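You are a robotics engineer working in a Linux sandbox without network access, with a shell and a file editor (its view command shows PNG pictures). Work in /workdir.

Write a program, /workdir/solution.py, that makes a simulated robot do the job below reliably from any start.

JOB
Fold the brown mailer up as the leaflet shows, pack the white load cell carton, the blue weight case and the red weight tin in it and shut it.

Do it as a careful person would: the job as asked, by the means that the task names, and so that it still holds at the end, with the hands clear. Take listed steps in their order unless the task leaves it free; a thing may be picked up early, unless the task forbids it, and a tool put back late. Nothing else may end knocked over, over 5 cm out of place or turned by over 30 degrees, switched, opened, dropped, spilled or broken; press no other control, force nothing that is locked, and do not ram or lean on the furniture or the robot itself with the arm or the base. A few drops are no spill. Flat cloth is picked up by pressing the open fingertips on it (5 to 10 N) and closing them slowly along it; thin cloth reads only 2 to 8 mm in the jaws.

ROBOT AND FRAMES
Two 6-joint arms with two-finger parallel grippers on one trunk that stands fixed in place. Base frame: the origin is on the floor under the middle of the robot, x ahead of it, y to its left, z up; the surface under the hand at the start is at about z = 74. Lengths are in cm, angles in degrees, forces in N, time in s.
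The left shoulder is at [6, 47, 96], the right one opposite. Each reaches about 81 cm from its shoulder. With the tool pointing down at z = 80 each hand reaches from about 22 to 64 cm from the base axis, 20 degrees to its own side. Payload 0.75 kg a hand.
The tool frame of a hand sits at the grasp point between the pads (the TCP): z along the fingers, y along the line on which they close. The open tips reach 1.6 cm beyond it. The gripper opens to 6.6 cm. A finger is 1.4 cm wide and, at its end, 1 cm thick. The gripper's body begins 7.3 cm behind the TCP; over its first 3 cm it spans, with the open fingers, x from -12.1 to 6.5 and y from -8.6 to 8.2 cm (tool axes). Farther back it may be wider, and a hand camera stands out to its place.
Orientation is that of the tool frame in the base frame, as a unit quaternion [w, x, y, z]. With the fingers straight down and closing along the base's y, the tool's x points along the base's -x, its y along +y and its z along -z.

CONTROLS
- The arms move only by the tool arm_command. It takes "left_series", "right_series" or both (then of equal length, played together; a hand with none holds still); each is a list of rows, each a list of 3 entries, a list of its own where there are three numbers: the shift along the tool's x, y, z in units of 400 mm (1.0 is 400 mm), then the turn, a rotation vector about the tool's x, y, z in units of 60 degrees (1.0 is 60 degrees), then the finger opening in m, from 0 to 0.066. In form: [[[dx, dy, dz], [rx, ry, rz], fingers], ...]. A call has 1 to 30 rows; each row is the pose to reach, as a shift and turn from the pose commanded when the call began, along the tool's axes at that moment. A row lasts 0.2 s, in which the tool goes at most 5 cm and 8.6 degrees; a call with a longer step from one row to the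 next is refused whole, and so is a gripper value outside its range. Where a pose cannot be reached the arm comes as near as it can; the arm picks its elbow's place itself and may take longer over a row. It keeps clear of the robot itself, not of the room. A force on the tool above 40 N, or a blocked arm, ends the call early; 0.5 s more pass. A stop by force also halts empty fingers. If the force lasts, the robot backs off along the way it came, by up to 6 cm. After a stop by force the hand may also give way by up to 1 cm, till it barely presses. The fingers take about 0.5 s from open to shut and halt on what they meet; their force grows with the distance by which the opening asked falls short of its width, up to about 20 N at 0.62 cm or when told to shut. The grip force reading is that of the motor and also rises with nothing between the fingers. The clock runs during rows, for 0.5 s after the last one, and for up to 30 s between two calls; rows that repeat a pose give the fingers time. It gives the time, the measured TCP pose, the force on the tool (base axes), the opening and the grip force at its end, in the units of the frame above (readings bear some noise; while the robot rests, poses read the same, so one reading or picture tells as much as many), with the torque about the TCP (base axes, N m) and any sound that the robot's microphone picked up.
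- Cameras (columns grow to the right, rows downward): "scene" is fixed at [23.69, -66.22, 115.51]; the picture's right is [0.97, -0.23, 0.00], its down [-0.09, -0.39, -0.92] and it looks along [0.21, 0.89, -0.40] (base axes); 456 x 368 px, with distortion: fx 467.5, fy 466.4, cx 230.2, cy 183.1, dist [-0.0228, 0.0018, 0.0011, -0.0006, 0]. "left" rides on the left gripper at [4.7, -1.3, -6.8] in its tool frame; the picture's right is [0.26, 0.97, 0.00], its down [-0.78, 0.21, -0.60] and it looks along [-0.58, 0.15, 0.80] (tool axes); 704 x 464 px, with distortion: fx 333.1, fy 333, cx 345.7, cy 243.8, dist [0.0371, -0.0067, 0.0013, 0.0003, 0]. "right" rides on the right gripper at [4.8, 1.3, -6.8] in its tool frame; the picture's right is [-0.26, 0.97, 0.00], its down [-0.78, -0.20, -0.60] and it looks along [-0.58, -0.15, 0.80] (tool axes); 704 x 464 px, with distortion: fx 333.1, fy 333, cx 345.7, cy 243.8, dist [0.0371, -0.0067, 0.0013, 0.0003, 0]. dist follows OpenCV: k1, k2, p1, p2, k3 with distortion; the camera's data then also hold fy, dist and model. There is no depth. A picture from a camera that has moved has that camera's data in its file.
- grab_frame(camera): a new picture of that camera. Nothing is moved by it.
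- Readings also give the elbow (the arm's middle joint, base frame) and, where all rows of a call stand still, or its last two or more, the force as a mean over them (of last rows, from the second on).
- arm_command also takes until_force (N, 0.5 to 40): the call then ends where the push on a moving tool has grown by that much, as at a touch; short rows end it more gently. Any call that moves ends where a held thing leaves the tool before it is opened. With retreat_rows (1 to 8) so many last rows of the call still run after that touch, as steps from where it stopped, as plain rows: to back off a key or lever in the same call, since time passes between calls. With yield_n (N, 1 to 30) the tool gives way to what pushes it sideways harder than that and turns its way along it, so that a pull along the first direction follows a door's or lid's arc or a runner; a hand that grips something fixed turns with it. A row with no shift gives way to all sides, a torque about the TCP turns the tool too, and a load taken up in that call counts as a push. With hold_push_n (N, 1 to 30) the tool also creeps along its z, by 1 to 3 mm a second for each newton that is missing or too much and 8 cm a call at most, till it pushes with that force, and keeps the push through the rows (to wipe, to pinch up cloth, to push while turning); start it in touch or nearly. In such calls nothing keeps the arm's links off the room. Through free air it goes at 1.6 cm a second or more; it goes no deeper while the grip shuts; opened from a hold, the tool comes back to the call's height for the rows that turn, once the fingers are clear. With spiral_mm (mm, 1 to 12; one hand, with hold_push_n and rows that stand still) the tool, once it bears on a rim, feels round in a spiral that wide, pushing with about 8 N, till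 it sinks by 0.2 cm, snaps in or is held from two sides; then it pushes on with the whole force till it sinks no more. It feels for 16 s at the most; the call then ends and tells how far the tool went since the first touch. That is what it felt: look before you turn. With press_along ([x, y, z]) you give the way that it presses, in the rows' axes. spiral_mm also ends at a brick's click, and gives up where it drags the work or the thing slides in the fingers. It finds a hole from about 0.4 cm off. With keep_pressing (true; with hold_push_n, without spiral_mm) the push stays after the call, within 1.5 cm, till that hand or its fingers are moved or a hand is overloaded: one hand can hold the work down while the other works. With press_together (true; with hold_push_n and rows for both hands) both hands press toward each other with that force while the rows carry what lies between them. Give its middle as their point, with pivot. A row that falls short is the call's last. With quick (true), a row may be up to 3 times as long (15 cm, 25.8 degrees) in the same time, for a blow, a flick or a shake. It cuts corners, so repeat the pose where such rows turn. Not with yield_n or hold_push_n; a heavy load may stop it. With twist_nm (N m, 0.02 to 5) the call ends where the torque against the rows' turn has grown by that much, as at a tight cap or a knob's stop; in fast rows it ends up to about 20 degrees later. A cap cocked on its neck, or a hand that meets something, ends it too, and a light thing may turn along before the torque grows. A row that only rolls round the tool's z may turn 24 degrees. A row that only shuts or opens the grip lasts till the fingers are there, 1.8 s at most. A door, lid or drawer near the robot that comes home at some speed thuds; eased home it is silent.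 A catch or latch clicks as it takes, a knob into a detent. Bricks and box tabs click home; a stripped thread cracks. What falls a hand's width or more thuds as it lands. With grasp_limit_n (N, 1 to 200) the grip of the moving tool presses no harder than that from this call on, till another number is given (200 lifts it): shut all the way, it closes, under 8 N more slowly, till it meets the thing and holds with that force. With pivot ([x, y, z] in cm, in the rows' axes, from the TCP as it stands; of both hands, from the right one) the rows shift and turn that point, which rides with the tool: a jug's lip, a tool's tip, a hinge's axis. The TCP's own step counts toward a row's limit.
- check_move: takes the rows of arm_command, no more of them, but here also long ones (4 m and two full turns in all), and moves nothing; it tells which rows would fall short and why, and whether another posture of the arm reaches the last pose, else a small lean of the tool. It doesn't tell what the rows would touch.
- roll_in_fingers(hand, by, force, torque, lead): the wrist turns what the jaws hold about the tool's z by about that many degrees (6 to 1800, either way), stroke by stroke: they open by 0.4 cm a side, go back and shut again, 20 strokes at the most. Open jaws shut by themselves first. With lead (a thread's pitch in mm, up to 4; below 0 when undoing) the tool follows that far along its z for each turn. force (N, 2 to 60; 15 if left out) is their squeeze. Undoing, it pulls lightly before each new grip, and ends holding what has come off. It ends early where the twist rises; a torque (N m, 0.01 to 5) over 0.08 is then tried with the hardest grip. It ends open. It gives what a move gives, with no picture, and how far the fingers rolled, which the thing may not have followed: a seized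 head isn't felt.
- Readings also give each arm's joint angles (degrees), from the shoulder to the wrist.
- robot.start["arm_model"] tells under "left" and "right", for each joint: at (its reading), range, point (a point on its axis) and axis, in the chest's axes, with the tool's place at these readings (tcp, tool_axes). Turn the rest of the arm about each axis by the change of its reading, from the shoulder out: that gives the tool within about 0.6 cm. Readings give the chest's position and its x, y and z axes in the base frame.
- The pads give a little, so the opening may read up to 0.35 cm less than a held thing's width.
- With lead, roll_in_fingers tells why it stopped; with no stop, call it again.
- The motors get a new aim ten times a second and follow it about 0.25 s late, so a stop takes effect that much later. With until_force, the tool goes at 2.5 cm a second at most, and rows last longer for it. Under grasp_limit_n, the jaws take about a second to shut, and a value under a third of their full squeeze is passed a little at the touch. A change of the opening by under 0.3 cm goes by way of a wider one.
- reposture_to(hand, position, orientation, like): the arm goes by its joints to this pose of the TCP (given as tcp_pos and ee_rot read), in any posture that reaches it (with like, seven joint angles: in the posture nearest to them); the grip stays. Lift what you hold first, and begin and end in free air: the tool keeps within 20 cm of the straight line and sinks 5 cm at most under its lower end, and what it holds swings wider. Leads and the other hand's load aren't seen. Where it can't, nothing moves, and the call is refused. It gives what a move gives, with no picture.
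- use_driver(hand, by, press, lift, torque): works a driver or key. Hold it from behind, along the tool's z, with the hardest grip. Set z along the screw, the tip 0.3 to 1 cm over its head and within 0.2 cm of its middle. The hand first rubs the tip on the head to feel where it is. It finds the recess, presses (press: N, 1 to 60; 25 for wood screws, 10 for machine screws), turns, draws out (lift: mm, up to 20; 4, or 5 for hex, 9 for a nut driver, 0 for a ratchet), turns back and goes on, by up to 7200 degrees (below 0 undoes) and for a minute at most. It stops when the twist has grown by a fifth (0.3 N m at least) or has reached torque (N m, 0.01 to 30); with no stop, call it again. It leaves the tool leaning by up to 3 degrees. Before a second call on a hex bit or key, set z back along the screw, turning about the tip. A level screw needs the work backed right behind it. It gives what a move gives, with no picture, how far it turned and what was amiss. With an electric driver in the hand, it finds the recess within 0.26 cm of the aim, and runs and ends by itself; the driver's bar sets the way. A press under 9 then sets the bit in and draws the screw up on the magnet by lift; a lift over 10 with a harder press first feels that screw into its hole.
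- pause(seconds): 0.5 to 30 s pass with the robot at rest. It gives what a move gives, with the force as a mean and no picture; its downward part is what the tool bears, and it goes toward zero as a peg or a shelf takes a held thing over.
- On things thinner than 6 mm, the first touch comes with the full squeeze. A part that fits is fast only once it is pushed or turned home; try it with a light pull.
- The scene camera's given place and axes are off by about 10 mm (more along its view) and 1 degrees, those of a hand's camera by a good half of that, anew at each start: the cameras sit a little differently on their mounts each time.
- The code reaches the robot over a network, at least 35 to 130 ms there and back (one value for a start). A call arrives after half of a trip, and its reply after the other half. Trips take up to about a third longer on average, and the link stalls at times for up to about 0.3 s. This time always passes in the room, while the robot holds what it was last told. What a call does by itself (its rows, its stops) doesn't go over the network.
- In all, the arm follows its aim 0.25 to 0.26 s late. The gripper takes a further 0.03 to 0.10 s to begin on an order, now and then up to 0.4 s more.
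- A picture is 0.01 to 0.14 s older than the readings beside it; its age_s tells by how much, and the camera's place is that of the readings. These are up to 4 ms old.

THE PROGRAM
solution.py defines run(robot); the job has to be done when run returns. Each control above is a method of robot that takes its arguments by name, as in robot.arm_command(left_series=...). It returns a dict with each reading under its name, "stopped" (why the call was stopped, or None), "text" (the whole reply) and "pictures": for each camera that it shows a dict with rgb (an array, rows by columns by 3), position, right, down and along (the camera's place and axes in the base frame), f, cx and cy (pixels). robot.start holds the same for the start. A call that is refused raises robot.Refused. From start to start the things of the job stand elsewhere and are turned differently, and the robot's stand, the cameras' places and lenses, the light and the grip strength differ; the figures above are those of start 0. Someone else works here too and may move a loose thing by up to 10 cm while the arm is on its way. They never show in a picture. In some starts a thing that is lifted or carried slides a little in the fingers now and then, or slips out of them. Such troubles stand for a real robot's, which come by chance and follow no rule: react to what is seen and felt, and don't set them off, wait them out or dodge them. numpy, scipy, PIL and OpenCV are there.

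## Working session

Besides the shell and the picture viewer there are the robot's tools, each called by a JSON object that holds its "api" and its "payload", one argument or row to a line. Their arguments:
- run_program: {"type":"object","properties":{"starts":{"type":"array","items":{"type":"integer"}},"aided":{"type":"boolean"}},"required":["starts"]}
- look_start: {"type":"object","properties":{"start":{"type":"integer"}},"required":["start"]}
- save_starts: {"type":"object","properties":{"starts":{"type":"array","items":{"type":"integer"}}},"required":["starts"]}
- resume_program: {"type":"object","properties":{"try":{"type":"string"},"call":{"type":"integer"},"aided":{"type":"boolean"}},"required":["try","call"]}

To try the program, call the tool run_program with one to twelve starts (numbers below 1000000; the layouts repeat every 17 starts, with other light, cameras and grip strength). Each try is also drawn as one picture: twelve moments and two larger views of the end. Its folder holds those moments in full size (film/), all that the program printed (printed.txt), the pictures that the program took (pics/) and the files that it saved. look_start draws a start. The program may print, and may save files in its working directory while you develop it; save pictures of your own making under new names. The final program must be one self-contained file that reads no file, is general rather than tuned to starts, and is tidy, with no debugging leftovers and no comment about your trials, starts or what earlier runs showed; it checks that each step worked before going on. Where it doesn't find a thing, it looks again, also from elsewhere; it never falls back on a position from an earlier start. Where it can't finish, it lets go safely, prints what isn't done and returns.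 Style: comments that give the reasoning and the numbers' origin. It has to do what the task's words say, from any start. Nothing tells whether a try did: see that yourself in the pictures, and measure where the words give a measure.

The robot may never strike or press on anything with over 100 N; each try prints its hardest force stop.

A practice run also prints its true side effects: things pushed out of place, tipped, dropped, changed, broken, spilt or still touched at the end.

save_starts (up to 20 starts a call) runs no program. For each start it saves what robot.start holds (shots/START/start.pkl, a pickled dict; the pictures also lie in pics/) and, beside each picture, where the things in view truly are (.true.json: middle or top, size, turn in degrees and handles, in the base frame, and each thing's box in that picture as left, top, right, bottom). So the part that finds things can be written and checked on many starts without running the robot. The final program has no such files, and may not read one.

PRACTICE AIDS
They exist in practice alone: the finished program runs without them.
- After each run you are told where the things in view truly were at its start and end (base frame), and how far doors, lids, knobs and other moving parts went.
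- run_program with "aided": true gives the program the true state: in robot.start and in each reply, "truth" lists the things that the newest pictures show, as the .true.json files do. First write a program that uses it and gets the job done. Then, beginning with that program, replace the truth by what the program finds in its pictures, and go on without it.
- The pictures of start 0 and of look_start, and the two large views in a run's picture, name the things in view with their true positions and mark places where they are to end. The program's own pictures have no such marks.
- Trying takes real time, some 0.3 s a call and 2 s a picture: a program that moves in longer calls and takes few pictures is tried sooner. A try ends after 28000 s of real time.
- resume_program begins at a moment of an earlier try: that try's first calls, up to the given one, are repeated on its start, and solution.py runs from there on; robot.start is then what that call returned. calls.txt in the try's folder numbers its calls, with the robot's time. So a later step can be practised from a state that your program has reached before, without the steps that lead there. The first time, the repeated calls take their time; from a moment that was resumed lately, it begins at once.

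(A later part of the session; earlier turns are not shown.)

View /tmp/c.png

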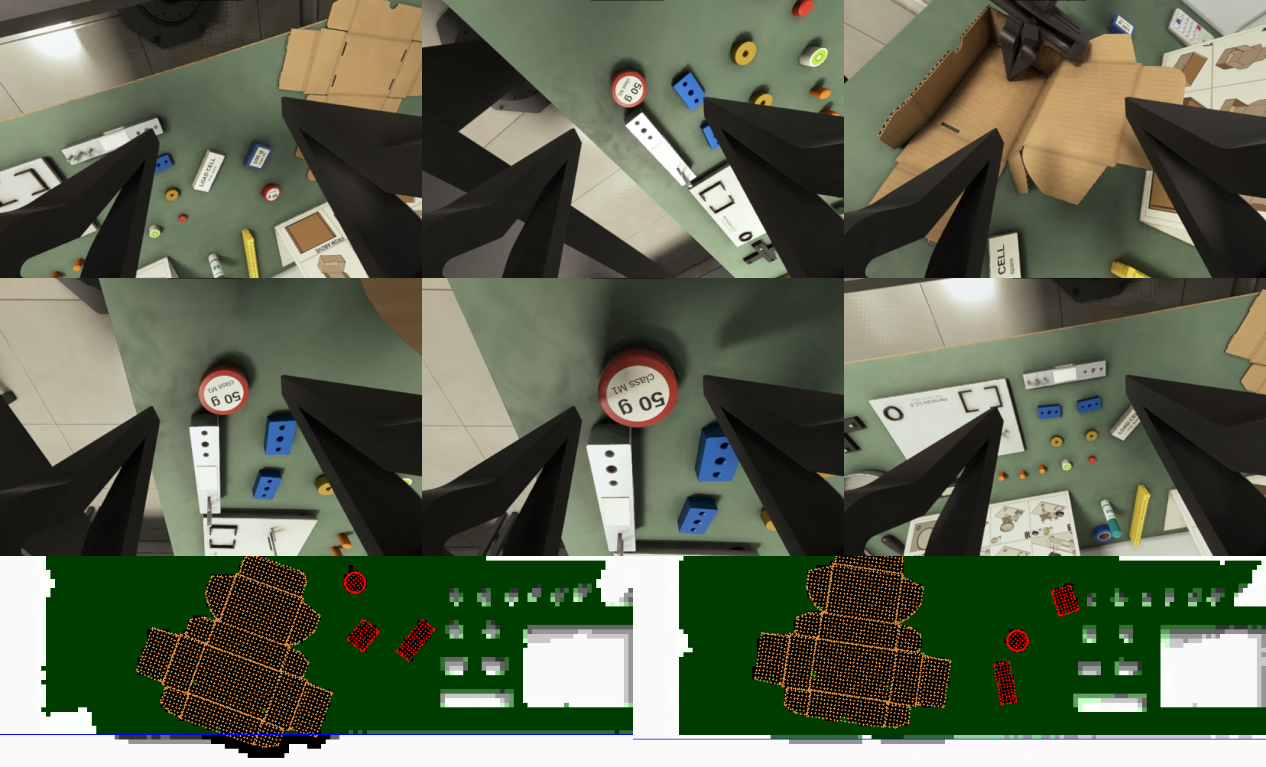

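{"api": "run_program", "payload": {
  "starts": [236,237,238,239,240,249,250,253,254,255,256,257]
}}

```text
start 236: the program ran to its end; ended at 1647 s after 635 calls; force stops 0; side effects: none; picture: runs/100_start236/film.png
truly, at the start (base frame, cm): brown mailer middle [33.2, 19.7, 74.1], turned -59.0 degrees; white load cell carton middle [45.0, -20.4, 74.8], turned -95.0 degrees; brown mailer inside top [33.6, 19.9, 74.3], turned -59.0 degrees; blue weight case middle [35.8, -12.8, 74.8], turned -155.0 degrees; red weight tin middle [28.2, -15.9, 74.8], turned 178.0 degrees; brown mailer front wall middle [26.0, 15.2, 74.1], turned to 0.0 degrees (shut 90.0, open 0.0); brown mailer right front ear middle [31.8, 5.9, 74.1], turned to -0.0 degrees (shut 90.0, open 0.0); brown mailer right outer wall middle [39.3, 9.6, 74.1], turned to -0.0 degrees (shut 90.0, open 0.0); brown mailer right wall top middle [41.0, 6.9, 74.1], turned to 0.0 degrees (shut 90.0, open 0.0); brown mailer back wall middle [40.6, 24.1, 74.1], turned to -0.0 degrees (shut 90.0, open 0.0); brown mailer right back ear middle [46.1, 14.7, 74.1], turned to 0.0 degrees (shut 90.0, open 0.0); brown mailer right inner wall middle [42.7, 4.2, 74.1], turned to 0.0 degrees (shut 90.0, open 0.0); brown mailer left outer wall middle [27.1, 29.7, 74.1], turned to -0.0 degrees (shut 90.0, open 0.0); brown mailer left back ear middle [34.7, 33.4, 74.1], turned to 0.0 degrees (shut 90.0, open 0.0); brown mailer left wall top middle [25.4, 32.5, 74.1], turned to 0.0 degrees (shut 90.0, open 0.0); brown mailer lid middle [47.7, 28.5, 74.1], turned to -0.0 degrees (shut 90.0, open 0.0)
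truly, at the end (base frame, cm): blue spacer middle [36.5, -37.5, 74.6], turned -95.0 degrees; bar load cell middle [29.0, -33.5, 76.5], turned -90.0 degrees; balance base middle [36.5, -57.0, 76.8], turned -90.0 degrees; thumb nut middle [44.0, -37.0, 74.7], turned 0.0 degrees; blue spacer middle [36.5, -29.0, 74.6], turned -86.0 degrees; pan pad middle [51.5, -41.5, 74.9], turned -90.0 degrees; pan pad middle [52.1, -46.5, 74.9], turned -90.0 degrees; pan pad middle [51.5, -51.5, 74.9], turned -90.0 degrees; thumb nut middle [44.0, -29.0, 74.7], turned 0.0 degrees; bubble level middle [51.5, -35.5, 74.8], turned -90.0 degrees; pan pad middle [52.1, -56.5, 74.9], turned -90.0 degrees; overload stop middle [51.5, -29.0, 74.6], turned -90.0 degrees; display module middle [52.0, -64.8, 75.1], turned -90.0 degrees; brown mailer left wall top middle [34.3, 11.6, 79.9], turned to 91.8 degrees (shut 90.0, open 0.0); brown mailer left outer wall middle [34.3, 11.9, 77.1], turned to 89.5 degrees (shut 90.0, open 0.0); brown mailer left inner wall middle [34.4, 11.2, 77.1], turned to 87.5 degrees (shut 90.0, open 0.0)
truly, parts that move: brown mailer front wall turns from 90 (shut) to 0 (open) degrees: 0 at the start, 0 to 146.2 on the way, 84.5 at the end; brown mailer right front ear turns from 90 (shut) to 0 (open) degrees: -0 at the start, -22.6 to 148.2 on the way, 89.4 at the end; brown mailer right outer wall turns from 90 (shut) to 0 (open) degrees: -0 at the start, -0 to 90.4 on the way, 89.5 at the end; brown mailer right wall top turns from 90 (shut) to 0 (open) degrees: 0 at the start, 0 to 98.7 on the way, 88.2 at the end; brown mailer back wall turns from 90 (shut) to 0 (open) degrees: -0 at the start, -0.1 to 160.7 on the way, 91.3 at the end; brown mailer right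 back ear turns from 90 (shut) to 0 (open) degrees: 0 at the start, -77.6 to 147.9 on the way, 89.5 at the end; brown mailer right inner wall turns from 90 (shut) to 0 (open) degrees: 0 at the start, -0.1 to 109.1 on the way, 91.1 at the end; brown mailer left outer wall turns from 90 (shut) to 0 (open) degrees: -0 at the start, -0 to 90.4 on the way, 89.5 at the end
The mailer is folded, packed and shut.

start 237: the program ran to its end; ended at 1632 s after 650 calls; force stops 0; side effects: none; picture: runs/100_start237/film.png
truly, at the start (base frame, cm): brown mailer middle [37.3, 21.1, 74.1], turned -69.0 degrees; white load cell carton middle [58.6, -10.7, 74.8], turned 112.0 degrees; brown mailer inside top [37.6, 21.2, 74.3], turned -69.0 degrees; blue weight case middle [34.4, -8.9, 74.8], turned -28.0 degrees; red weight tin middle [42.5, -17.6, 74.8], turned -76.0 degrees; brown mailer right inner wall middle [43.6, 4.1, 74.1], turned to 0.0 degrees (shut 90.0, open 0.0); blue spacer middle [36.5, -29.0, 74.6], turned -86.0 degrees; brown mailer right front ear middle [33.2, 7.8, 74.1], turned to -0.0 degrees (shut 90.0, open 0.0); brown mailer right wall top middle [42.5, 7.0, 74.1], turned to 0.0 degrees (shut 90.0, open 0.0); thumb nut middle [44.0, -29.0, 74.7], turned 0.0 degrees; brown mailer right outer wall middle [41.4, 10.1, 74.1], turned to -0.0 degrees (shut 90.0, open 0.0); brown mailer front wall middle [29.3, 18.1, 74.1], turned to 0.0 degrees (shut 90.0, open 0.0); bar load cell middle [29.0, -33.5, 76.5], turned -90.0 degrees; brown mailer back wall middle [45.3, 24.1, 74.1], turned to -0.0 degrees (shut 90.0, open 0.0); brown mailer left outer wall middle [33.1, 32.1, 74.1], turned to -0.0 degrees (shut 90.0, open 0.0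); brown mailer left front ear middle [25.5, 28.4, 74.1], turned to -0.0 degrees (shut 90.0, open 0.0)
truly, at the end (base frame, cm): brown mailer middle [35.8, 2.1, 74.1], turned -84.0 degrees; blue spacer middle [36.5, -37.5, 74.6], turned -95.0 degrees; bar load cell middle [29.0, -33.5, 76.5], turned -90.0 degrees; balance base middle [36.5, -57.0, 76.8], turned -90.0 degrees; thumb nut middle [44.0, -37.0, 74.7], turned 0.0 degrees; blue spacer middle [36.5, -29.0, 74.6], turned -86.0 degrees; pan pad middle [51.5, -41.5, 74.9], turned -90.0 degrees; pan pad middle [52.1, -46.5, 74.9], turned -90.0 degrees; pan pad middle [51.5, -51.5, 74.9], turned -90.0 degrees; thumb nut middle [44.0, -29.0, 74.7], turned 0.0 degrees; bubble level middle [51.5, -35.5, 74.8], turned -90.0 degrees; pan pad middle [52.1, -56.5, 74.9], turned -90.0 degrees; overload stop middle [51.5, -29.0, 74.6], turned -90.0 degrees; display module middle [52.0, -64.8, 75.1], turned -90.0 degrees; brown mailer left wall top middle [34.9, 10.6, 80.0], turned to 86.0 degrees (shut 90.0, open 0.0); brown mailer left outer wall middle [34.8, 10.9, 77.1], turned to 89.5 degrees (shut 90.0, open 0.0)
truly, parts that move: brown mailer right inner wall turns from 90 (shut) to 0 (open) degrees: 0 at the start, -0.2 to 110.4 on the way, 93.6 at the end; brown mailer right front ear turns from 90 (shut) to 0 (open) degrees: -0 at the start, -24 to 149.3 on the way, 89.5 at the end; brown mailer right wall top turns from 90 (shut) to 0 (open) degrees: 0 at the start, 0 to 98.7 on the way, 85.7 at the end; brown mailer right outer wall turns from 90 (shut) to 0 (open) degrees: -0 at the start, -0 to 90.4 on the way, 89.5 at the end; brown mailer front wall turns from 90 (shut) to 0 (open) degrees: 0 at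 the start, 0 to 146.7 on the way, 87.4 at the end; brown mailer back wall turns from 90 (shut) to 0 (open) degrees: -0 at the start, -0.1 to 161.3 on the way, 89.2 at the end; brown mailer left outer wall turns from 90 (shut) to 0 (open) degrees: -0 at the start, -0 to 90.4 on the way, 89.5 at the end; brown mailer left front ear turns from 90 (shut) to 0 (open) degrees: -0 at the start, -24 to 146.8 on the way, 89.5 at the end
The mailer is folded, packed and shut.

start 238: the program ran to its end; ended at 1617 s after 626 calls; force stops 0; side effects: none; picture: runs/100_start238/film.png
truly, at the start (base frame, cm): brown mailer middle [38.3, 18.0, 74.1], turned -99.0 degrees; white load cell carton middle [43.3, -12.3, 74.8], turned -72.0 degrees; brown mailer inside top [38.7, 17.9, 74.3], turned -99.0 degrees; blue weight case middle [31.4, -10.7, 74.8], turned 151.0 degrees; red weight tin middle [54.9, -19.4, 74.8], turned 167.0 degrees; brown mailer right inner wall middle [35.5, 0.0, 74.1], turned to 0.0 degrees (shut 90.0, open 0.0); brown mailer right wall top middle [36.0, 3.2, 74.1], turned to 0.0 degrees (shut 90.0, open 0.0); brown mailer right front ear middle [28.3, 8.4, 74.1], turned to -0.0 degrees (shut 90.0, open 0.0); brown mailer right outer wall middle [36.5, 6.4, 74.1], turned to -0.0 degrees (shut 90.0, open 0.0); blue spacer middle [36.5, -29.0, 74.6], turned -86.0 degrees; brown mailer front wall middle [29.8, 19.3, 74.1], turned to 0.0 degrees (shut 90.0, open 0.0); thumb nut middle [44.0, -29.0, 74.7], turned 0.0 degrees; brown mailer right back ear middle [44.9, 5.9, 74.1], turned to 0.0 degrees (shut 90.0, open 0.0); bar load cell middle [29.0, -33.5, 76.5], turned -90.0 degrees; overload stop middle [51.5, -29.0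, 74.6], turned -90.0 degrees; brown mailer left front ear middle [31.6, 30.1, 74.1], turned to -0.0 degrees (shut 90.0, open 0.0)
truly, at the end (base frame, cm): brown mailer middle [34.7, 3.0, 74.1], turned -84.0 degrees; blue spacer middle [36.5, -37.5, 74.6], turned -95.0 degrees; bar load cell middle [29.0, -33.5, 76.5], turned -90.0 degrees; balance base middle [36.5, -57.0, 76.8], turned -90.0 degrees; thumb nut middle [44.0, -37.0, 74.7], turned 0.0 degrees; blue spacer middle [36.5, -29.0, 74.6], turned -86.0 degrees; pan pad middle [51.5, -41.5, 74.9], turned -90.0 degrees; pan pad middle [52.1, -46.5, 74.9], turned -90.0 degrees; pan pad middle [51.5, -51.5, 74.9], turned -90.0 degrees; thumb nut middle [44.0, -29.0, 74.7], turned 0.0 degrees; bubble level middle [51.5, -35.5, 74.8], turned -90.0 degrees; pan pad middle [52.1, -56.5, 74.9], turned -90.0 degrees; overload stop middle [51.5, -29.0, 74.6], turned -90.0 degrees; display module middle [52.0, -64.8, 75.1], turned -90.0 degrees; brown mailer left wall top middle [33.8, 11.5, 80.0], turned to 85.2 degrees (shut 90.0, open 0.0); brown mailer left outer wall middle [33.8, 11.8, 77.1], turned to 89.5 degrees (shut 90.0, open 0.0)
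truly, parts that move: brown mailer right inner wall turns from 90 (shut) to 0 (open) degrees: 0 at the start, 0 to 110.4 on the way, 93.4 at the end; brown mailer right wall top turns from 90 (shut) to 0 (open) degrees: 0 at the start, 0 to 99.5 on the way, 85.9 at the end; brown mailer right front ear turns from 90 (shut) to 0 (open) degrees: -0 at the start, -25.2 to 150.4 on the way, 89.4 at the end; brown mailer right outer wall turns from 90 (shut) to 0 (open) degrees: -0 at the start, -0 to 90.4 on the way, 89.5 at the end; brown mailer front wall turns from 90 (shut) to 0 (open) degrees: 0 at the start, 0 to 147.1 on the way, 83.8 at the end; brown mailer right back ear turns from 90 (shut) to 0 (open) degrees: 0 at the start, -78.9 to 151 on the way, 89.5 at the end; brown mailer left front ear turns from 90 (shut) to 0 (open) degrees: -0 at the start, -25.2 to 146.7 on the way, 89.4 at the end; brown mailer back wall turns from 90 (shut) to 0 (open) degrees: -0 at the start, -0.1 to 161.3 on the way, 91.1 at the end
The mailer is folded, packed and shut.

start 239: the program ran to its end; ended at 1870 s after 709 calls; force stops 1, the hardest at 40 N; side effects: none; picture: runs/100_start239/film.png
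truly, at the start (base frame, cm): brown mailer middle [32.2, 25.6, 74.1], turned -75.0 degrees; white load cell carton middle [30.0, -4.3, 74.8], turned -142.0 degrees; brown mailer inside top [32.6, 25.7, 74.3], turned -75.0 degrees; blue weight case middle [40.8, -5.8, 74.8], turned 138.0 degrees; red weight tin middle [45.9, 5.7, 74.8], turned 113.0 degrees; brown mailer right inner wall middle [36.8, 8.0, 74.1], turned to 0.0 degrees (shut 90.0, open 0.0); brown mailer right front ear middle [26.9, 12.8, 74.1], turned to -0.0 degrees (shut 90.0, open 0.0); brown mailer right wall top middle [36.0, 11.1, 74.1], turned to 0.0 degrees (shut 90.0, open 0.0); brown mailer right outer wall middle [35.2, 14.2, 74.1], turned to -0.0 degrees (shut 90.0, open 0.0); blue spacer middle [36.5, -19.0, 74.6], turned -86.0 degrees; bar load cell middle [29.0, -23.5, 76.5], turned -90.0 degrees; brown mailer back wall middle [40.4, 27.8, 74.1], turned to -0.0 degrees (shut 90.0, open 0.0); brown mailer front wall middle [23.9, 23.4, 74.1], turned to 0.0 degrees (shut 90.0, open 0.0); thumb nut middle [44.0, -19.0, 74.7], turned 0.0 degrees; brown mailer right back ear middle [43.1, 17.1, 74.1], turned to 0.0 degrees (shut 90.0, open 0.0); brown mailer left outer wall middle [29.1, 36.9, 74.1], turned to -0.0 degrees (shut 90.0, open 0.0)
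truly, at the end (base frame, cm): brown mailer middle [34.8, 3.2, 74.1], turned -86.0 degrees; balance base middle [36.5, -47.0, 76.8], turned -90.0 degrees; blue spacer middle [36.5, -27.5, 74.6], turned -95.0 degrees; pan pad middle [51.5, -41.5, 74.9], turned -90.0 degrees; pan pad middle [52.1, -46.5, 74.9], turned -90.0 degrees; pan pad middle [52.1, -36.5, 74.9], turned -90.0 degrees; display module middle [52.0, -54.8, 75.1], turned -90.0 degrees; bar load cell middle [29.0, -23.5, 76.5], turned -90.0 degrees; thumb nut middle [44.0, -27.0, 74.7], turned 0.0 degrees; pan pad middle [51.5, -31.5, 74.9], turned -90.0 degrees; pan carrier middle [32.5, -69.5, 74.8], turned -85.0 degrees; blue spacer middle [36.5, -19.0, 74.6], turned -86.0 degrees; bubble level middle [51.5, -25.5, 74.8], turned -90.0 degrees; thumb nut middle [44.0, -19.0, 74.7], turned 0.0 degrees; brown mailer left wall top middle [34.3, 11.7, 80.0], turned to 86.8 degrees (shut 90.0, open 0.0); round pan middle [49.0, -70.5, 75.3], turned 0.0 degrees
truly, parts that move: brown mailer right inner wall turns from 90 (shut) to 0 (open) degrees: 0 at the start, 0 to 110.4 on the way, 94.6 at the end; brown mailer right front ear turns from 90 (shut) to 0 (open) degrees: -0 at the start, -21 to 149.2 on the way, 89.4 at the end; brown mailer right wall top turns from 90 (shut) to 0 (open) degrees: 0 at the start, 0 to 98.7 on the way, 84.7 at the end; brown mailer right outer wall turns from 90 (shut) to 0 (open) degrees: -0 at the start, -0 to 90.4 on the way, 89.5 at the end; brown mailer back wall turns from 90 (shut) to 0 (open) degrees: -0 at the start, -0.1 to 161.3 on the way, 91.3 at the end; brown mailer front wall turns from 90 (shut) to 0 (open) degrees: 0 at the start, 0 to 145.6 on the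 way, 84 at the end; brown mailer right back ear turns from 90 (shut) to 0 (open) degrees: 0 at the start, -78.9 to 150.8 on the way, 89.5 at the end; brown mailer left outer wall turns from 90 (shut) to 0 (open) degrees: -0 at the start, -0.1 to 90.4 on the way, 89.5 at the end
While trying to lock the left wall: stopped in row 4 (left hand): the force on the tool passed its limit at 40 N (the readings are from after the stop); the commanded pose is now the measured one.
The mailer is folded, packed and shut.

start 240: the program ran to its end; ended at 1665 s after 662 calls; force stops 0; side effects: none; picture: runs/100_start240/film.png
truly, at the start (base frame, cm): brown mailer middle [35.5, 30.7, 74.1], turned -105.0 degrees; white load cell carton middle [57.3, 8.0, 74.8], turned -110.0 degrees; brown mailer inside top [35.9, 30.6, 74.3], turned -105.0 degrees; blue weight case middle [28.6, -8.8, 74.8], turned 27.0 degrees; red weight tin middle [43.5, -1.4, 74.8], turned -45.0 degrees; brown mailer front wall middle [27.3, 32.9, 74.1], turned to 0.0 degrees (shut 90.0, open 0.0); brown mailer back wall middle [43.8, 28.4, 74.1], turned to -0.0 degrees (shut 90.0, open 0.0); brown mailer left outer wall middle [38.7, 42.0, 74.1], turned to -0.0 degrees (shut 90.0, open 0.0); brown mailer left front ear middle [30.3, 43.5, 74.1], turned to -0.0 degrees (shut 90.0, open 0.0); brown mailer right outer wall middle [32.4, 19.3, 74.1], turned to -0.0 degrees (shut 90.0, open 0.0); brown mailer left back ear middle [46.6, 39.0, 74.1], turned to 0.0 degrees (shut 90.0, open 0.0); brown mailer left wall top middle [39.5, 45.1, 74.1], turned to 0.0 degrees (shut 90.0, open 0.0); brown mailer right front ear middle [24.5, 22.3, 74.1], turned to -0.0 degrees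 (shut 90.0, open 0.0); brown mailer right back ear middle [40.7, 17.8, 74.1], turned to 0.0 degrees (shut 90.0, open 0.0); brown mailer right inner wall middle [30.7, 13.1, 74.1], turned to 0.0 degrees (shut 90.0, open 0.0); brown mailer right wall top middle [31.6, 16.2, 74.1], turned to 0.0 degrees (shut 90.0, open 0.0)
truly, at the end (base frame, cm): brown mailer middle [34.0, 2.8, 74.1], turned -91.0 degrees; balance base middle [36.5, -47.0, 76.8], turned -90.0 degrees; blue spacer middle [36.5, -27.5, 74.6], turned -95.0 degrees; pan pad middle [51.5, -41.5, 74.9], turned -90.0 degrees; pan pad middle [52.1, -46.5, 74.9], turned -90.0 degrees; pan pad middle [52.1, -36.5, 74.9], turned -90.0 degrees; display module middle [52.0, -54.8, 75.1], turned -90.0 degrees; thumb nut middle [44.0, -27.0, 74.7], turned 0.0 degrees; bar load cell middle [29.0, -23.5, 76.5], turned -90.0 degrees; pan pad middle [51.5, -31.5, 74.9], turned -90.0 degrees; pan carrier middle [32.5, -69.5, 74.8], turned -85.0 degrees; blue spacer middle [36.5, -19.0, 74.6], turned -86.0 degrees; bubble level middle [51.5, -25.5, 74.8], turned -90.0 degrees; thumb nut middle [44.0, -19.0, 74.7], turned 0.0 degrees; brown mailer left wall top middle [34.0, 11.4, 80.0], turned to 88.1 degrees (shut 90.0, open 0.0); round pan middle [49.0, -70.5, 75.3], turned 0.0 degrees
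truly, parts that move: brown mailer front wall turns from 90 (shut) to 0 (open) degrees: 0 at the start, 0 to 144.9 on the way, 86 at the end; brown mailer back wall turns from 90 (shut) to 0 (open) degrees: -0 at the start, -0.1 to 160.8 on the way, 89.8 at the end; brown mailer left outer wall turns from 90 (shut) to 0 (open) degrees: -0 at the start, -0 to 90.4 on the way, 89.5 at the end; brown mailer left front ear turns from 90 (shut) to 0 (open) degrees: -0 at the start, -7.7 to 151.9 on the way, 89.5 at the end; brown mailer right outer wall turns from 90 (shut) to 0 (open) degrees: -0 at the start, -0 to 90.4 on the way, 89.5 at the end; brown mailer left back ear turns from 90 (shut) to 0 (open) degrees: 0 at the start, -77.9 to 148.7 on the way, 89.5 at the end; brown mailer left wall top turns from 90 (shut) to 0 (open) degrees: 0 at the start, 0 to 98.7 on the way, 88.1 at the end; brown mailer right front ear turns from 90 (shut) to 0 (open) degrees: -0 at the start, -19.1 to 145.6 on the way, 89.5 at the end
The mailer is folded, packed and shut.

start 249: the program ran to its end; ended at 1708 s after 686 calls; force stops 0; side effects: none; picture: runs/100_start249/film.png
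truly, at the start (base frame, cm): brown mailer middle [33.1, 29.1, 74.1], turned -66.0 degrees; white load cell carton middle [32.6, 1.2, 74.8], turned 22.0 degrees; brown mailer inside top [33.5, 29.3, 74.3], turned -66.0 degrees; blue weight case middle [56.2, 10.6, 74.8], turned -21.0 degrees; red weight tin middle [43.2, -10.6, 74.8], turned 70.0 degrees; brown mailer right inner wall middle [40.5, 12.5, 74.1], turned to 0.0 degrees (shut 90.0, open 0.0); brown mailer right wall top middle [39.2, 15.4, 74.1], turned to 0.0 degrees (shut 90.0, open 0.0); brown mailer right front ear middle [29.9, 15.7, 74.1], turned to -0.0 degrees (shut 90.0, open 0.0); brown mailer front wall middle [25.3, 25.7, 74.1], turned to 0.0 degrees (shut 90.0, open 0.0); brown mailer back wall middle [41.0, 32.6, 74.1], turned to -0.0 degrees (shut 90.0, open 0.0); brown mailer left outer wall middle [28.4, 39.9, 74.1], turned to -0.0 degrees (shut 90.0, open 0.0); brown mailer right outer wall middle [37.9, 18.4, 74.1], turned to -0.0 degrees (shut 90.0, open 0.0); brown mailer left front ear middle [21.0, 35.8, 74.1], turned to -0.0 degrees (shut 90.0, open 0.0); brown mailer left back ear middle [36.4, 42.6, 74.1], turned to 0.0 degrees (shut 90.0, open 0.0); brown mailer left wall top middle [27.1, 42.8, 74.1], turned to 0.0 degrees (shut 90.0, open 0.0); blue spacer middle [36.5, -19.0, 74.6], turned -86.0 degrees
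truly, at the end (base frame, cm): brown mailer middle [35.5, 2.5, 74.1], turned -86.0 degrees; balance base middle [36.5, -47.0, 76.8], turned -90.0 degrees; pan pad middle [51.5, -41.5, 74.9], turned -90.0 degrees; blue spacer middle [36.5, -27.5, 74.6], turned -95.0 degrees; pan pad middle [52.1, -46.5, 74.9], turned -90.0 degrees; pan pad middle [52.1, -36.5, 74.9], turned -90.0 degrees; display module middle [52.0, -54.8, 75.1], turned -90.0 degrees; thumb nut middle [44.0, -27.0, 74.7], turned 0.0 degrees; bar load cell middle [29.0, -23.5, 76.5], turned -90.0 degrees; pan pad middle [51.5, -31.5, 74.9], turned -90.0 degrees; pan carrier middle [32.5, -69.5, 74.8], turned -85.0 degrees; blue spacer middle [36.5, -19.0, 74.6], turned -86.0 degrees; bubble level middle [51.5, -25.5, 74.8], turned -90.0 degrees; thumb nut middle [44.0, -19.0, 74.7], turned 0.0 degrees; round pan middle [49.0, -70.5, 75.3], turned 0.0 degrees; brown mailer left wall top middle [34.9, 11.0, 80.0], turned to 89.6 degrees (shut 90.0, open 0.0)
truly, parts that move: brown mailer right inner wall turns from 90 (shut) to 0 (open) degrees: 0 at the start, -0.1 to 110.7 on the way, 92.8 at the end; brown mailer right wall top turns from 90 (shut) to 0 (open) degrees: 0 at the start, 0 to 98.6 on the way, 86.5 at the end; brown mailer right front ear turns from 90 (shut) to 0 (open) degrees: -0 at the start, -25 to 149.3 on the way, 89.4 at the end; brown mailer front wall turns from 90 (shut) to 0 (open) degrees: 0 at the start, 0 to 147 on the way, 84.2 at the end; brown mailer back wall turns from 90 (shut) to 0 (open) degrees: -0 at the start, -0.1 to 161.4 on the way, 91.3 at the end; brown mailer left outer wall turns from 90 (shut) to 0 (open) degrees: -0 at the start, -0 to 90.4 on the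 way, 89.5 at the end; brown mailer right outer wall turns from 90 (shut) to 0 (open) degrees: -0 at the start, -0 to 90.4 on the way, 89.5 at the end; brown mailer left front ear turns from 90 (shut) to 0 (open) degrees: -0 at the start, -11.3 to 145.3 on the way, 89.4 at the end
The mailer is folded, packed and shut.

start 250: the program ran to its end; ended at 1656 s after 659 calls; force stops 0; side effects: none; picture: runs/100_start250/film.png
truly, at the start (base frame, cm): brown mailer middle [35.0, 32.6, 74.1], turned -122.0 degrees; white load cell carton middle [47.3, -9.5, 74.8], turned 36.0 degrees; brown mailer inside top [35.4, 32.4, 74.3], turned -122.0 degrees; blue weight case middle [28.9, -9.1, 74.8], turned 147.0 degrees; red weight tin middle [37.0, 0.9, 74.8], turned -141.0 degrees; brown mailer left back ear middle [48.0, 37.4, 74.1], turned to 0.0 degrees (shut 90.0, open 0.0); brown mailer left outer wall middle [41.3, 42.5, 74.1], turned to -0.0 degrees (shut 90.0, open 0.0); brown mailer back wall middle [42.3, 28.0, 74.1], turned to -0.0 degrees (shut 90.0, open 0.0); brown mailer left wall top middle [43.0, 45.3, 74.1], turned to 0.0 degrees (shut 90.0, open 0.0); brown mailer left inner wall middle [44.7, 48.0, 74.1], turned to 0.0 degrees (shut 90.0, open 0.0); brown mailer left front ear middle [33.8, 46.4, 74.1], turned to -0.0 degrees (shut 90.0, open 0.0); brown mailer left lid wing middle [54.7, 31.8, 74.1], turned to 0.0 degrees (shut 90.0, open 0.0); brown mailer front wall middle [27.8, 37.2, 74.1], turned to 0.0 degrees (shut 90.0, open 0.0); brown mailer lid middle [49.4, 23.6, 74.1], turned to -0.0 degrees (shut 90.0, open 0.0); brown mailer right back ear middle [36.3, 18.8, 74.1], turned to 0.0 degrees (shut 90.0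, open 0.0); blue spacer middle [36.5, -19.0, 74.6], turned -86.0 degrees
truly, at the end (base frame, cm): brown mailer middle [35.5, 2.6, 74.1], turned -84.0 degrees; white load cell carton middle [34.7, 6.6, 75.1], turned -173.0 degrees; balance base middle [36.5, -47.0, 76.8], turned -90.0 degrees; blue spacer middle [36.5, -27.5, 74.6], turned -95.0 degrees; pan pad middle [51.5, -41.5, 74.9], turned -90.0 degrees; pan pad middle [52.1, -46.5, 74.9], turned -90.0 degrees; pan pad middle [52.1, -36.5, 74.9], turned -90.0 degrees; display module middle [52.0, -54.8, 75.1], turned -90.0 degrees; thumb nut middle [44.0, -27.0, 74.7], turned 0.0 degrees; bar load cell middle [29.0, -23.5, 76.5], turned -90.0 degrees; pan pad middle [51.5, -31.5, 74.9], turned -90.0 degrees; pan carrier middle [32.5, -69.5, 74.8], turned -85.0 degrees; blue spacer middle [36.5, -19.0, 74.6], turned -86.0 degrees; bubble level middle [51.5, -25.5, 74.8], turned -90.0 degrees; thumb nut middle [44.0, -19.0, 74.7], turned 0.0 degrees; round pan middle [49.0, -70.5, 75.3], turned 0.0 degrees
truly, parts that move: brown mailer left back ear turns from 90 (shut) to 0 (open) degrees: 0 at the start, -78.9 to 151.9 on the way, 89.5 at the end; brown mailer left outer wall turns from 90 (shut) to 0 (open) degrees: -0 at the start, -0.1 to 90.5 on the way, 89.5 at the end; brown mailer back wall turns from 90 (shut) to 0 (open) degrees: -0 at the start, -0.1 to 161.2 on the way, 91.3 at the end; brown mailer left wall top turns from 90 (shut) to 0 (open) degrees: 0 at the start, 0 to 98.5 on the way, 90.8 at the end; brown mailer left inner wall turns from 90 (shut) to 0 (open) degrees: 0 at the start, -0.1 to 109.9 on the way, 88.5 at the end; brown mailer left front ear turns from 90 (shut) to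 0 (open) degrees: -0 at the start, -7.9 to 148.5 on the way, 89.4 at the end; brown mailer left lid wing turns from 90 (shut) to 0 (open) degrees: 0 at the start, -5.8 to 118.6 on the way, 88.9 at the end; brown mailer front wall turns from 90 (shut) to 0 (open) degrees: 0 at the start, 0 to 145 on the way, 84.3 at the end
The mailer is folded, packed and shut.

start 253: the program ran to its end; ended at 1640 s after 636 calls; force stops 0; side effects: none; picture: runs/100_start253/film.png
truly, at the start (base frame, cm): brown mailer middle [33.2, 19.7, 74.1], turned -59.0 degrees; white load cell carton middle [45.0, -20.4, 74.8], turned -95.0 degrees; brown mailer inside top [33.6, 19.9, 74.3], turned -59.0 degrees; blue weight case middle [35.8, -12.8, 74.8], turned -155.0 degrees; red weight tin middle [28.2, -15.9, 74.8], turned 178.0 degrees; blue spacer middle [36.5, -29.0, 74.6], turned -86.0 degrees; brown mailer front wall middle [26.0, 15.2, 74.1], turned to 0.0 degrees (shut 90.0, open 0.0); brown mailer right front ear middle [31.8, 5.9, 74.1], turned to -0.0 degrees (shut 90.0, open 0.0); brown mailer right outer wall middle [39.3, 9.6, 74.1], turned to -0.0 degrees (shut 90.0, open 0.0); thumb nut middle [44.0, -29.0, 74.7], turned 0.0 degrees; brown mailer right inner wall middle [42.7, 4.2, 74.1], turned to 0.0 degrees (shut 90.0, open 0.0); bar load cell middle [29.0, -33.5, 76.5], turned -90.0 degrees; brown mailer right wall top middle [41.0, 6.9, 74.1], turned to 0.0 degrees (shut 90.0, open 0.0); brown mailer back wall middle [40.6, 24.1, 74.1], turned to -0.0 degrees (shut 90.0, open 0.0); brown mailer right back ear middle [46.1, 14.7, 74.1], turned to 0.0 degrees (shut 90.0, open 0.0); brown mailer left outer wall middle [27.1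, 29.7, 74.1], turned to -0.0 degrees (shut 90.0, open 0.0)
truly, at the end (base frame, cm): brown mailer middle [35.2, 2.7, 74.1], turned -84.0 degrees; blue spacer middle [36.5, -37.5, 74.6], turned -95.0 degrees; bar load cell middle [29.0, -33.5, 76.5], turned -90.0 degrees; balance base middle [36.5, -57.0, 76.8], turned -90.0 degrees; thumb nut middle [44.0, -37.0, 74.7], turned 0.0 degrees; blue spacer middle [36.5, -29.0, 74.6], turned -86.0 degrees; pan pad middle [51.5, -41.5, 74.9], turned -90.0 degrees; pan pad middle [52.1, -46.5, 74.9], turned -90.0 degrees; pan pad middle [51.5, -51.5, 74.9], turned -90.0 degrees; thumb nut middle [44.0, -29.0, 74.7], turned 0.0 degrees; bubble level middle [51.5, -35.5, 74.8], turned -90.0 degrees; pan pad middle [52.1, -56.5, 74.9], turned -90.0 degrees; overload stop middle [51.5, -29.0, 74.6], turned -90.0 degrees; display module middle [52.0, -64.8, 75.1], turned -90.0 degrees; brown mailer left wall top middle [34.3, 11.1, 80.0], turned to 85.9 degrees (shut 90.0, open 0.0); brown mailer left outer wall middle [34.3, 11.5, 77.1], turned to 89.5 degrees (shut 90.0, open 0.0)
truly, parts that move: brown mailer front wall turns from 90 (shut) to 0 (open) degrees: 0 at the start, 0 to 145.8 on the way, 86 at the end; brown mailer right front ear turns from 90 (shut) to 0 (open) degrees: -0 at the start, -21.5 to 149.4 on the way, 89.5 at the end; brown mailer right outer wall turns from 90 (shut) to 0 (open) degrees: -0 at the start, -0 to 90.4 on the way, 89.5 at the end; brown mailer right inner wall turns from 90 (shut) to 0 (open) degrees: 0 at the start, -0.1 to 109.7 on the way, 95.2 at the end; brown mailer right wall top turns from 90 (shut) to 0 (open) degrees: 0 at the start, 0 to 99.3 on the way, 84 at the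 end; brown mailer back wall turns from 90 (shut) to 0 (open) degrees: -0 at the start, -0.1 to 160.9 on the way, 91.3 at the end; brown mailer right back ear turns from 90 (shut) to 0 (open) degrees: 0 at the start, -78.4 to 149.6 on the way, 89.5 at the end; brown mailer left outer wall turns from 90 (shut) to 0 (open) degrees: -0 at the start, -0.1 to 90.4 on the way, 89.5 at the end
The mailer is folded, packed and shut.

start 254: the program ran to its end; ended at 1782 s after 676 calls; force stops 0; side effects: none; picture: runs/100_start254/film.png
truly, at the start (base frame, cm): brown mailer middle [37.3, 21.1, 74.1], turned -69.0 degrees; white load cell carton middle [58.6, -10.7, 74.8], turned 112.0 degrees; brown mailer inside top [37.6, 21.2, 74.3], turned -69.0 degrees; blue weight case middle [34.4, -8.9, 74.8], turned -28.0 degrees; red weight tin middle [42.5, -17.6, 74.8], turned -76.0 degrees; brown mailer front wall middle [29.3, 18.1, 74.1], turned to 0.0 degrees (shut 90.0, open 0.0); brown mailer back wall middle [45.3, 24.1, 74.1], turned to -0.0 degrees (shut 90.0, open 0.0); brown mailer right outer wall middle [41.4, 10.1, 74.1], turned to -0.0 degrees (shut 90.0, open 0.0); brown mailer right front ear middle [33.2, 7.8, 74.1], turned to -0.0 degrees (shut 90.0, open 0.0); brown mailer left outer wall middle [33.1, 32.1, 74.1], turned to -0.0 degrees (shut 90.0, open 0.0); brown mailer right back ear middle [49.0, 13.8, 74.1], turned to 0.0 degrees (shut 90.0, open 0.0); brown mailer right wall top middle [42.5, 7.0, 74.1], turned to 0.0 degrees (shut 90.0, open 0.0); brown mailer left back ear middle [41.3, 34.3, 74.1], turned to 0.0 degrees (shut 90.0, open 0.0); brown mailer left wall top middle [32.0, 35.1, 74.1], turned to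 0.0 degrees (shut 90.0, open 0.0); brown mailer right inner wall middle [43.6, 4.1, 74.1], turned to 0.0 degrees (shut 90.0, open 0.0); brown mailer lid middle [53.1, 27.0, 74.1], turned to -0.0 degrees (shut 90.0, open 0.0)
truly, at the end (base frame, cm): brown mailer middle [35.2, 2.6, 74.1], turned -84.0 degrees; blue spacer middle [36.5, -37.5, 74.6], turned -95.0 degrees; balance base middle [36.5, -57.0, 76.8], turned -90.0 degrees; bar load cell middle [29.0, -33.5, 76.5], turned -90.0 degrees; thumb nut middle [44.0, -37.0, 74.7], turned 0.0 degrees; blue spacer middle [36.5, -29.0, 74.6], turned -86.0 degrees; pan pad middle [51.5, -41.5, 74.9], turned -90.0 degrees; pan pad middle [52.1, -46.5, 74.9], turned -90.0 degrees; pan pad middle [51.5, -51.5, 74.9], turned -90.0 degrees; thumb nut middle [44.0, -29.0, 74.7], turned 0.0 degrees; bubble level middle [51.5, -35.5, 74.8], turned -90.0 degrees; pan pad middle [52.1, -56.5, 74.9], turned -90.0 degrees; overload stop middle [51.5, -29.0, 74.6], turned -90.0 degrees; display module middle [52.0, -64.8, 75.1], turned -90.0 degrees; brown mailer left wall top middle [34.4, 11.1, 80.0], turned to 86.6 degrees (shut 90.0, open 0.0); brown mailer left outer wall middle [34.3, 11.4, 77.1], turned to 89.5 degrees (shut 90.0, open 0.0)
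truly, parts that move: brown mailer front wall turns from 90 (shut) to 0 (open) degrees: 0 at the start, 0 to 145.7 on the way, 84.5 at the end; brown mailer back wall turns from 90 (shut) to 0 (open) degrees: -0 at the start, -0.1 to 160.9 on the way, 91 at the end; brown mailer right outer wall turns from 90 (shut) to 0 (open) degrees: -0 at the start, -0 to 90.4 on the way, 89.5 at the end; brown mailer right front ear turns from 90 (shut) to 0 (open) degrees: -0 at the start, -21.7 to 149.6 on the way, 89.5 at the end; brown mailer left outer wall turns from 90 (shut) to 0 (open) degrees: -0 at the start, -0 to 90.4 on the way, 89.5 at the end; brown mailer right back ear turns from 90 (shut) to 0 (open) degrees: 0 at the start, -78.4 to 149.1 on the way, 89.5 at the end; brown mailer right wall top turns from 90 (shut) to 0 (open) degrees: 0 at the start, 0 to 99.6 on the way, 84.8 at the end; brown mailer left back ear turns from 90 (shut) to 0 (open) degrees: 0 at the start, -78.4 to 150.3 on the way, 89.5 at the end
The mailer is folded, packed and shut.

start 255: the program ran to its end; ended at 1560 s after 619 calls; force stops 0; side effects: none; picture: runs/100_start255/film.png
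truly, at the start (base frame, cm): brown mailer middle [38.3, 18.0, 74.1], turned -99.0 degrees; white load cell carton middle [43.3, -12.3, 74.8], turned -72.0 degrees; brown mailer inside top [38.7, 17.9, 74.3], turned -99.0 degrees; blue weight case middle [31.4, -10.7, 74.8], turned 151.0 degrees; red weight tin middle [54.9, -19.4, 74.8], turned 167.0 degrees; brown mailer front wall middle [29.8, 19.3, 74.1], turned to 0.0 degrees (shut 90.0, open 0.0); brown mailer left outer wall middle [40.0, 29.6, 74.1], turned to -0.0 degrees (shut 90.0, open 0.0); brown mailer left front ear middle [31.6, 30.1, 74.1], turned to -0.0 degrees (shut 90.0, open 0.0); brown mailer right inner wall middle [35.5, 0.0, 74.1], turned to 0.0 degrees (shut 90.0, open 0.0); brown mailer back wall middle [46.7, 16.7, 74.1], turned to -0.0 degrees (shut 90.0, open 0.0); brown mailer left wall top middle [40.5, 32.8, 74.1], turned to 0.0 degrees (shut 90.0, open 0.0); brown mailer right wall top middle [36.0, 3.2, 74.1], turned to 0.0 degrees (shut 90.0, open 0.0); brown mailer left back ear middle [48.2, 27.6, 74.1], turned to 0.0 degrees (shut 90.0, open 0.0); brown mailer right front ear middle [28.3, 8.4, 74.1], turned to -0.0 degrees (shut 90.0, open 0.0); brown mailer right outer wall middle [36.5, 6.4, 74.1], turned to -0.0 degrees (shut 90.0, open 0.0); brown mailer left inner wall middle [41.0, 35.9, 74.1], turned to 0.0 degrees (shut 90.0, open 0.0)
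truly, at the end (base frame, cm): brown mailer middle [35.0, 2.9, 74.1], turned -88.0 degrees; blue spacer middle [36.5, -37.5, 74.6], turned -95.0 degrees; bar load cell middle [29.0, -33.5, 76.5], turned -90.0 degrees; balance base middle [36.5, -57.0, 76.8], turned -90.0 degrees; thumb nut middle [44.0, -37.0, 74.7], turned 0.0 degrees; blue spacer middle [36.5, -29.0, 74.6], turned -86.0 degrees; pan pad middle [51.5, -41.5, 74.9], turned -90.0 degrees; pan pad middle [52.1, -46.5, 74.9], turned -90.0 degrees; pan pad middle [51.5, -51.5, 74.9], turned -90.0 degrees; thumb nut middle [44.0, -29.0, 74.7], turned 0.0 degrees; bubble level middle [51.5, -35.5, 74.8], turned -90.0 degrees; pan pad middle [52.1, -56.5, 74.9], turned -90.0 degrees; overload stop middle [51.5, -29.0, 74.6], turned -90.0 degrees; display module middle [52.0, -64.8, 75.1], turned -90.0 degrees; brown mailer left wall top middle [34.7, 11.4, 80.0], turned to 89.3 degrees (shut 90.0, open 0.0); brown mailer left outer wall middle [34.7, 11.7, 77.1], turned to 89.5 degrees (shut 90.0, open 0.0)
truly, parts that move: brown mailer front wall turns from 90 (shut) to 0 (open) degrees: 0 at the start, 0 to 145.5 on the way, 85.8 at the end; brown mailer left outer wall turns from 90 (shut) to 0 (open) degrees: -0 at the start, -0 to 90.4 on the way, 89.5 at the end; brown mailer left front ear turns from 90 (shut) to 0 (open) degrees: -0 at the start, -20.9 to 144.4 on the way, 89.5 at the end; brown mailer right inner wall turns from 90 (shut) to 0 (open) degrees: 0 at the start, 0 to 110.3 on the way, 93.1 at the end; brown mailer back wall turns from 90 (shut) to 0 (open) degrees: -0 at the start, -0.1 to 161.3 on the way, 90 at the end; brown mailer left wall top turns from 90 (shut) to 0 (open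) degrees: 0 at the start, 0 to 98.6 on the way, 89.3 at the end; brown mailer right wall top turns from 90 (shut) to 0 (open) degrees: 0 at the start, 0 to 98.8 on the way, 86.2 at the end; brown mailer left back ear turns from 90 (shut) to 0 (open) degrees: 0 at the start, -78.9 to 150.5 on the way, 89.5 at the end
The mailer is folded, packed and shut.

start 256: the program ran to its end; ended at 1855 s after 724 calls; force stops 0; side effects: none; picture: runs/100_start256/film.png
truly, at the start (base frame, cm): brown mailer middle [32.2, 25.6, 74.1], turned -75.0 degrees; white load cell carton middle [30.0, -4.3, 74.8], turned -142.0 degrees; brown mailer inside top [32.6, 25.7, 74.3], turned -75.0 degrees; blue weight case middle [40.8, -5.8, 74.8], turned 138.0 degrees; red weight tin middle [45.9, 5.7, 74.8], turned 113.0 degrees; brown mailer right inner wall middle [36.8, 8.0, 74.1], turned to 0.0 degrees (shut 90.0, open 0.0); brown mailer left lid wing middle [46.1, 39.5, 74.1], turned to 0.0 degrees (shut 90.0, open 0.0); brown mailer right wall top middle [36.0, 11.1, 74.1], turned to 0.0 degrees (shut 90.0, open 0.0); brown mailer left back ear middle [37.5, 38.4, 74.1], turned to 0.0 degrees (shut 90.0, open 0.0); brown mailer right outer wall middle [35.2, 14.2, 74.1], turned to -0.0 degrees (shut 90.0, open 0.0); brown mailer lid middle [48.5, 29.9, 74.1], turned to -0.0 degrees (shut 90.0, open 0.0); brown mailer right front ear middle [26.9, 12.8, 74.1], turned to -0.0 degrees (shut 90.0, open 0.0); brown mailer back wall middle [40.4, 27.8, 74.1], turned to -0.0 degrees (shut 90.0, open 0.0); brown mailer tuck flap middle [56.3, 32.0, 74.1], turned to -0.0 degrees (shut 90.0, open 0.0); brown mailer right back ear middle [43.1, 17.1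, 74.1], turned to 0.0 degrees (shut 90.0, open 0.0); brown mailer left outer wall middle [29.1, 36.9, 74.1], turned to -0.0 degrees (shut 90.0, open 0.0)
truly, at the end (base frame, cm): brown mailer middle [34.3, 2.9, 74.1], turned -88.0 degrees; balance base middle [36.5, -47.0, 76.8], turned -90.0 degrees; blue spacer middle [36.5, -27.5, 74.6], turned -95.0 degrees; pan pad middle [51.5, -41.5, 74.9], turned -90.0 degrees; pan pad middle [52.1, -46.5, 74.9], turned -90.0 degrees; pan pad middle [52.1, -36.5, 74.9], turned -90.0 degrees; display module middle [52.0, -54.8, 75.1], turned -90.0 degrees; thumb nut middle [44.0, -27.0, 74.7], turned 0.0 degrees; bar load cell middle [29.0, -23.5, 76.5], turned -90.0 degrees; pan pad middle [51.5, -31.5, 74.9], turned -90.0 degrees; pan carrier middle [32.5, -69.5, 74.8], turned -85.0 degrees; blue spacer middle [36.5, -19.0, 74.6], turned -86.0 degrees; bubble level middle [51.5, -25.5, 74.8], turned -90.0 degrees; thumb nut middle [44.0, -19.0, 74.7], turned 0.0 degrees; brown mailer left wall top middle [34.0, 11.5, 80.0], turned to 86.2 degrees (shut 90.0, open 0.0); round pan middle [49.0, -70.5, 75.3], turned 0.0 degrees
truly, parts that move: brown mailer right inner wall turns from 90 (shut) to 0 (open) degrees: 0 at the start, 0 to 105.8 on the way, 94.6 at the end; brown mailer left lid wing turns from 90 (shut) to 0 (open) degrees: 0 at the start, -5.1 to 119.9 on the way, 88.9 at the end; brown mailer right wall top turns from 90 (shut) to 0 (open) degrees: 0 at the start, 0 to 98.4 on the way, 84.7 at the end; brown mailer left back ear turns from 90 (shut) to 0 (open) degrees: 0 at the start, -77.2 to 150.1 on the way, 89.5 at the end; brown mailer right outer wall turns from 90 (shut) to 0 (open) degrees: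 -0 at the start, -0 to 90.4 on the way, 89.5 at the end; brown mailer lid turns from 90 (shut) to 0 (open) degrees: -0 at the start, -89.5 to 92.6 on the way, 92.5 at the end; brown mailer right front ear turns from 90 (shut) to 0 (open) degrees: -0 at the start, -21.3 to 151 on the way, 89.5 at the end; brown mailer back wall turns from 90 (shut) to 0 (open) degrees: -0 at the start, -0.1 to 160.6 on the way, 89.9 at the end
The mailer is folded, packed and shut.

start 257: the program ran to its end; ended at 1681 s after 653 calls; force stops 0; side effects: none; picture: runs/100_start257/film.png
truly, at the start (base frame, cm): brown mailer middle [35.5, 30.7, 74.1], turned -105.0 degrees; white load cell carton middle [57.3, 8.0, 74.8], turned -110.0 degrees; brown mailer inside top [35.9, 30.6, 74.3], turned -105.0 degrees; blue weight case middle [28.6, -8.8, 74.8], turned 27.0 degrees; red weight tin middle [43.5, -1.4, 74.8], turned -45.0 degrees; brown mailer front wall middle [27.3, 32.9, 74.1], turned to 0.0 degrees (shut 90.0, open 0.0); brown mailer back wall middle [43.8, 28.4, 74.1], turned to -0.0 degrees (shut 90.0, open 0.0); brown mailer left outer wall middle [38.7, 42.0, 74.1], turned to -0.0 degrees (shut 90.0, open 0.0); brown mailer left front ear middle [30.3, 43.5, 74.1], turned to -0.0 degrees (shut 90.0, open 0.0); brown mailer left wall top middle [39.5, 45.1, 74.1], turned to 0.0 degrees (shut 90.0, open 0.0); brown mailer left back ear middle [46.6, 39.0, 74.1], turned to 0.0 degrees (shut 90.0, open 0.0); brown mailer right outer wall middle [32.4, 19.3, 74.1], turned to -0.0 degrees (shut 90.0, open 0.0); brown mailer right back ear middle [40.7, 17.8, 74.1], turned to 0.0 degrees (shut 90.0, open 0.0); brown mailer left inner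 wall middle [40.4, 48.2, 74.1], turned to 0.0 degrees (shut 90.0, open 0.0); brown mailer right wall top middle [31.6, 16.2, 74.1], turned to 0.0 degrees (shut 90.0, open 0.0); brown mailer lid middle [51.9, 26.2, 74.1], turned to -0.0 degrees (shut 90.0, open 0.0)
truly, at the end (base frame, cm): brown mailer middle [35.8, 2.7, 74.1], turned -77.0 degrees; white load cell carton middle [34.5, 6.5, 75.1], turned -165.0 degrees; brown mailer inside top [36.2, 2.8, 74.3], turned -77.0 degrees; blue weight case middle [38.5, 1.0, 75.1], turned 102.0 degrees; red weight tin middle [33.5, -0.5, 75.1], turned -49.0 degrees; balance base middle [36.5, -47.0, 76.8], turned -90.0 degrees; blue spacer middle [36.5, -27.5, 74.6], turned -95.0 degrees; pan pad middle [51.5, -41.5, 74.9], turned -90.0 degrees; pan pad middle [52.1, -46.5, 74.9], turned -90.0 degrees; pan pad middle [52.1, -36.5, 74.9], turned -90.0 degrees; display module middle [52.0, -54.8, 75.1], turned -90.0 degrees; thumb nut middle [44.0, -27.0, 74.7], turned 0.0 degrees; bar load cell middle [29.0, -23.5, 76.5], turned -90.0 degrees; pan pad middle [51.5, -31.5, 74.9], turned -90.0 degrees; pan carrier middle [32.5, -69.5, 74.8], turned -85.0 degrees; blue spacer middle [36.5, -19.0, 74.6], turned -86.0 degrees
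truly, parts that move: brown mailer front wall turns from 90 (shut) to 0 (open) degrees: 0 at the start, 0 to 147.8 on the way, 85.9 at the end; brown mailer back wall turns from 90 (shut) to 0 (open) degrees: -0 at the start, -0.1 to 161 on the way, 91.2 at the end; brown mailer left outer wall turns from 90 (shut) to 0 (open) degrees: -0 at the start, -0 to 90.4 on the way, 89.5 at the end; brown mailer left front ear turns from 90 (shut) to 0 (open) degrees: -0 at the start, -12.9 to 147.8 on the way, 89.5 at the end; brown mailer left wall top turns from 90 (shut) to 0 (open) degrees: 0 at the start, 0 to 98.6 on the way, 88.7 at the end; brown mailer left back ear turns from 90 (shut) to 0 (open) degrees: 0 at the start, -78.7 to 151.2 on the way, 89.5 at the end; brown mailer right outer wall turns from 90 (shut) to 0 (open) degrees: -0 at the start, -0 to 90.4 on the way, 89.5 at the end; brown mailer right back ear turns from 90 (shut) to 0 (open) degrees: 0 at the start, -78.7 to 150.2 on the way, 89.5 at the end
The mailer is folded, packed and shut.
```

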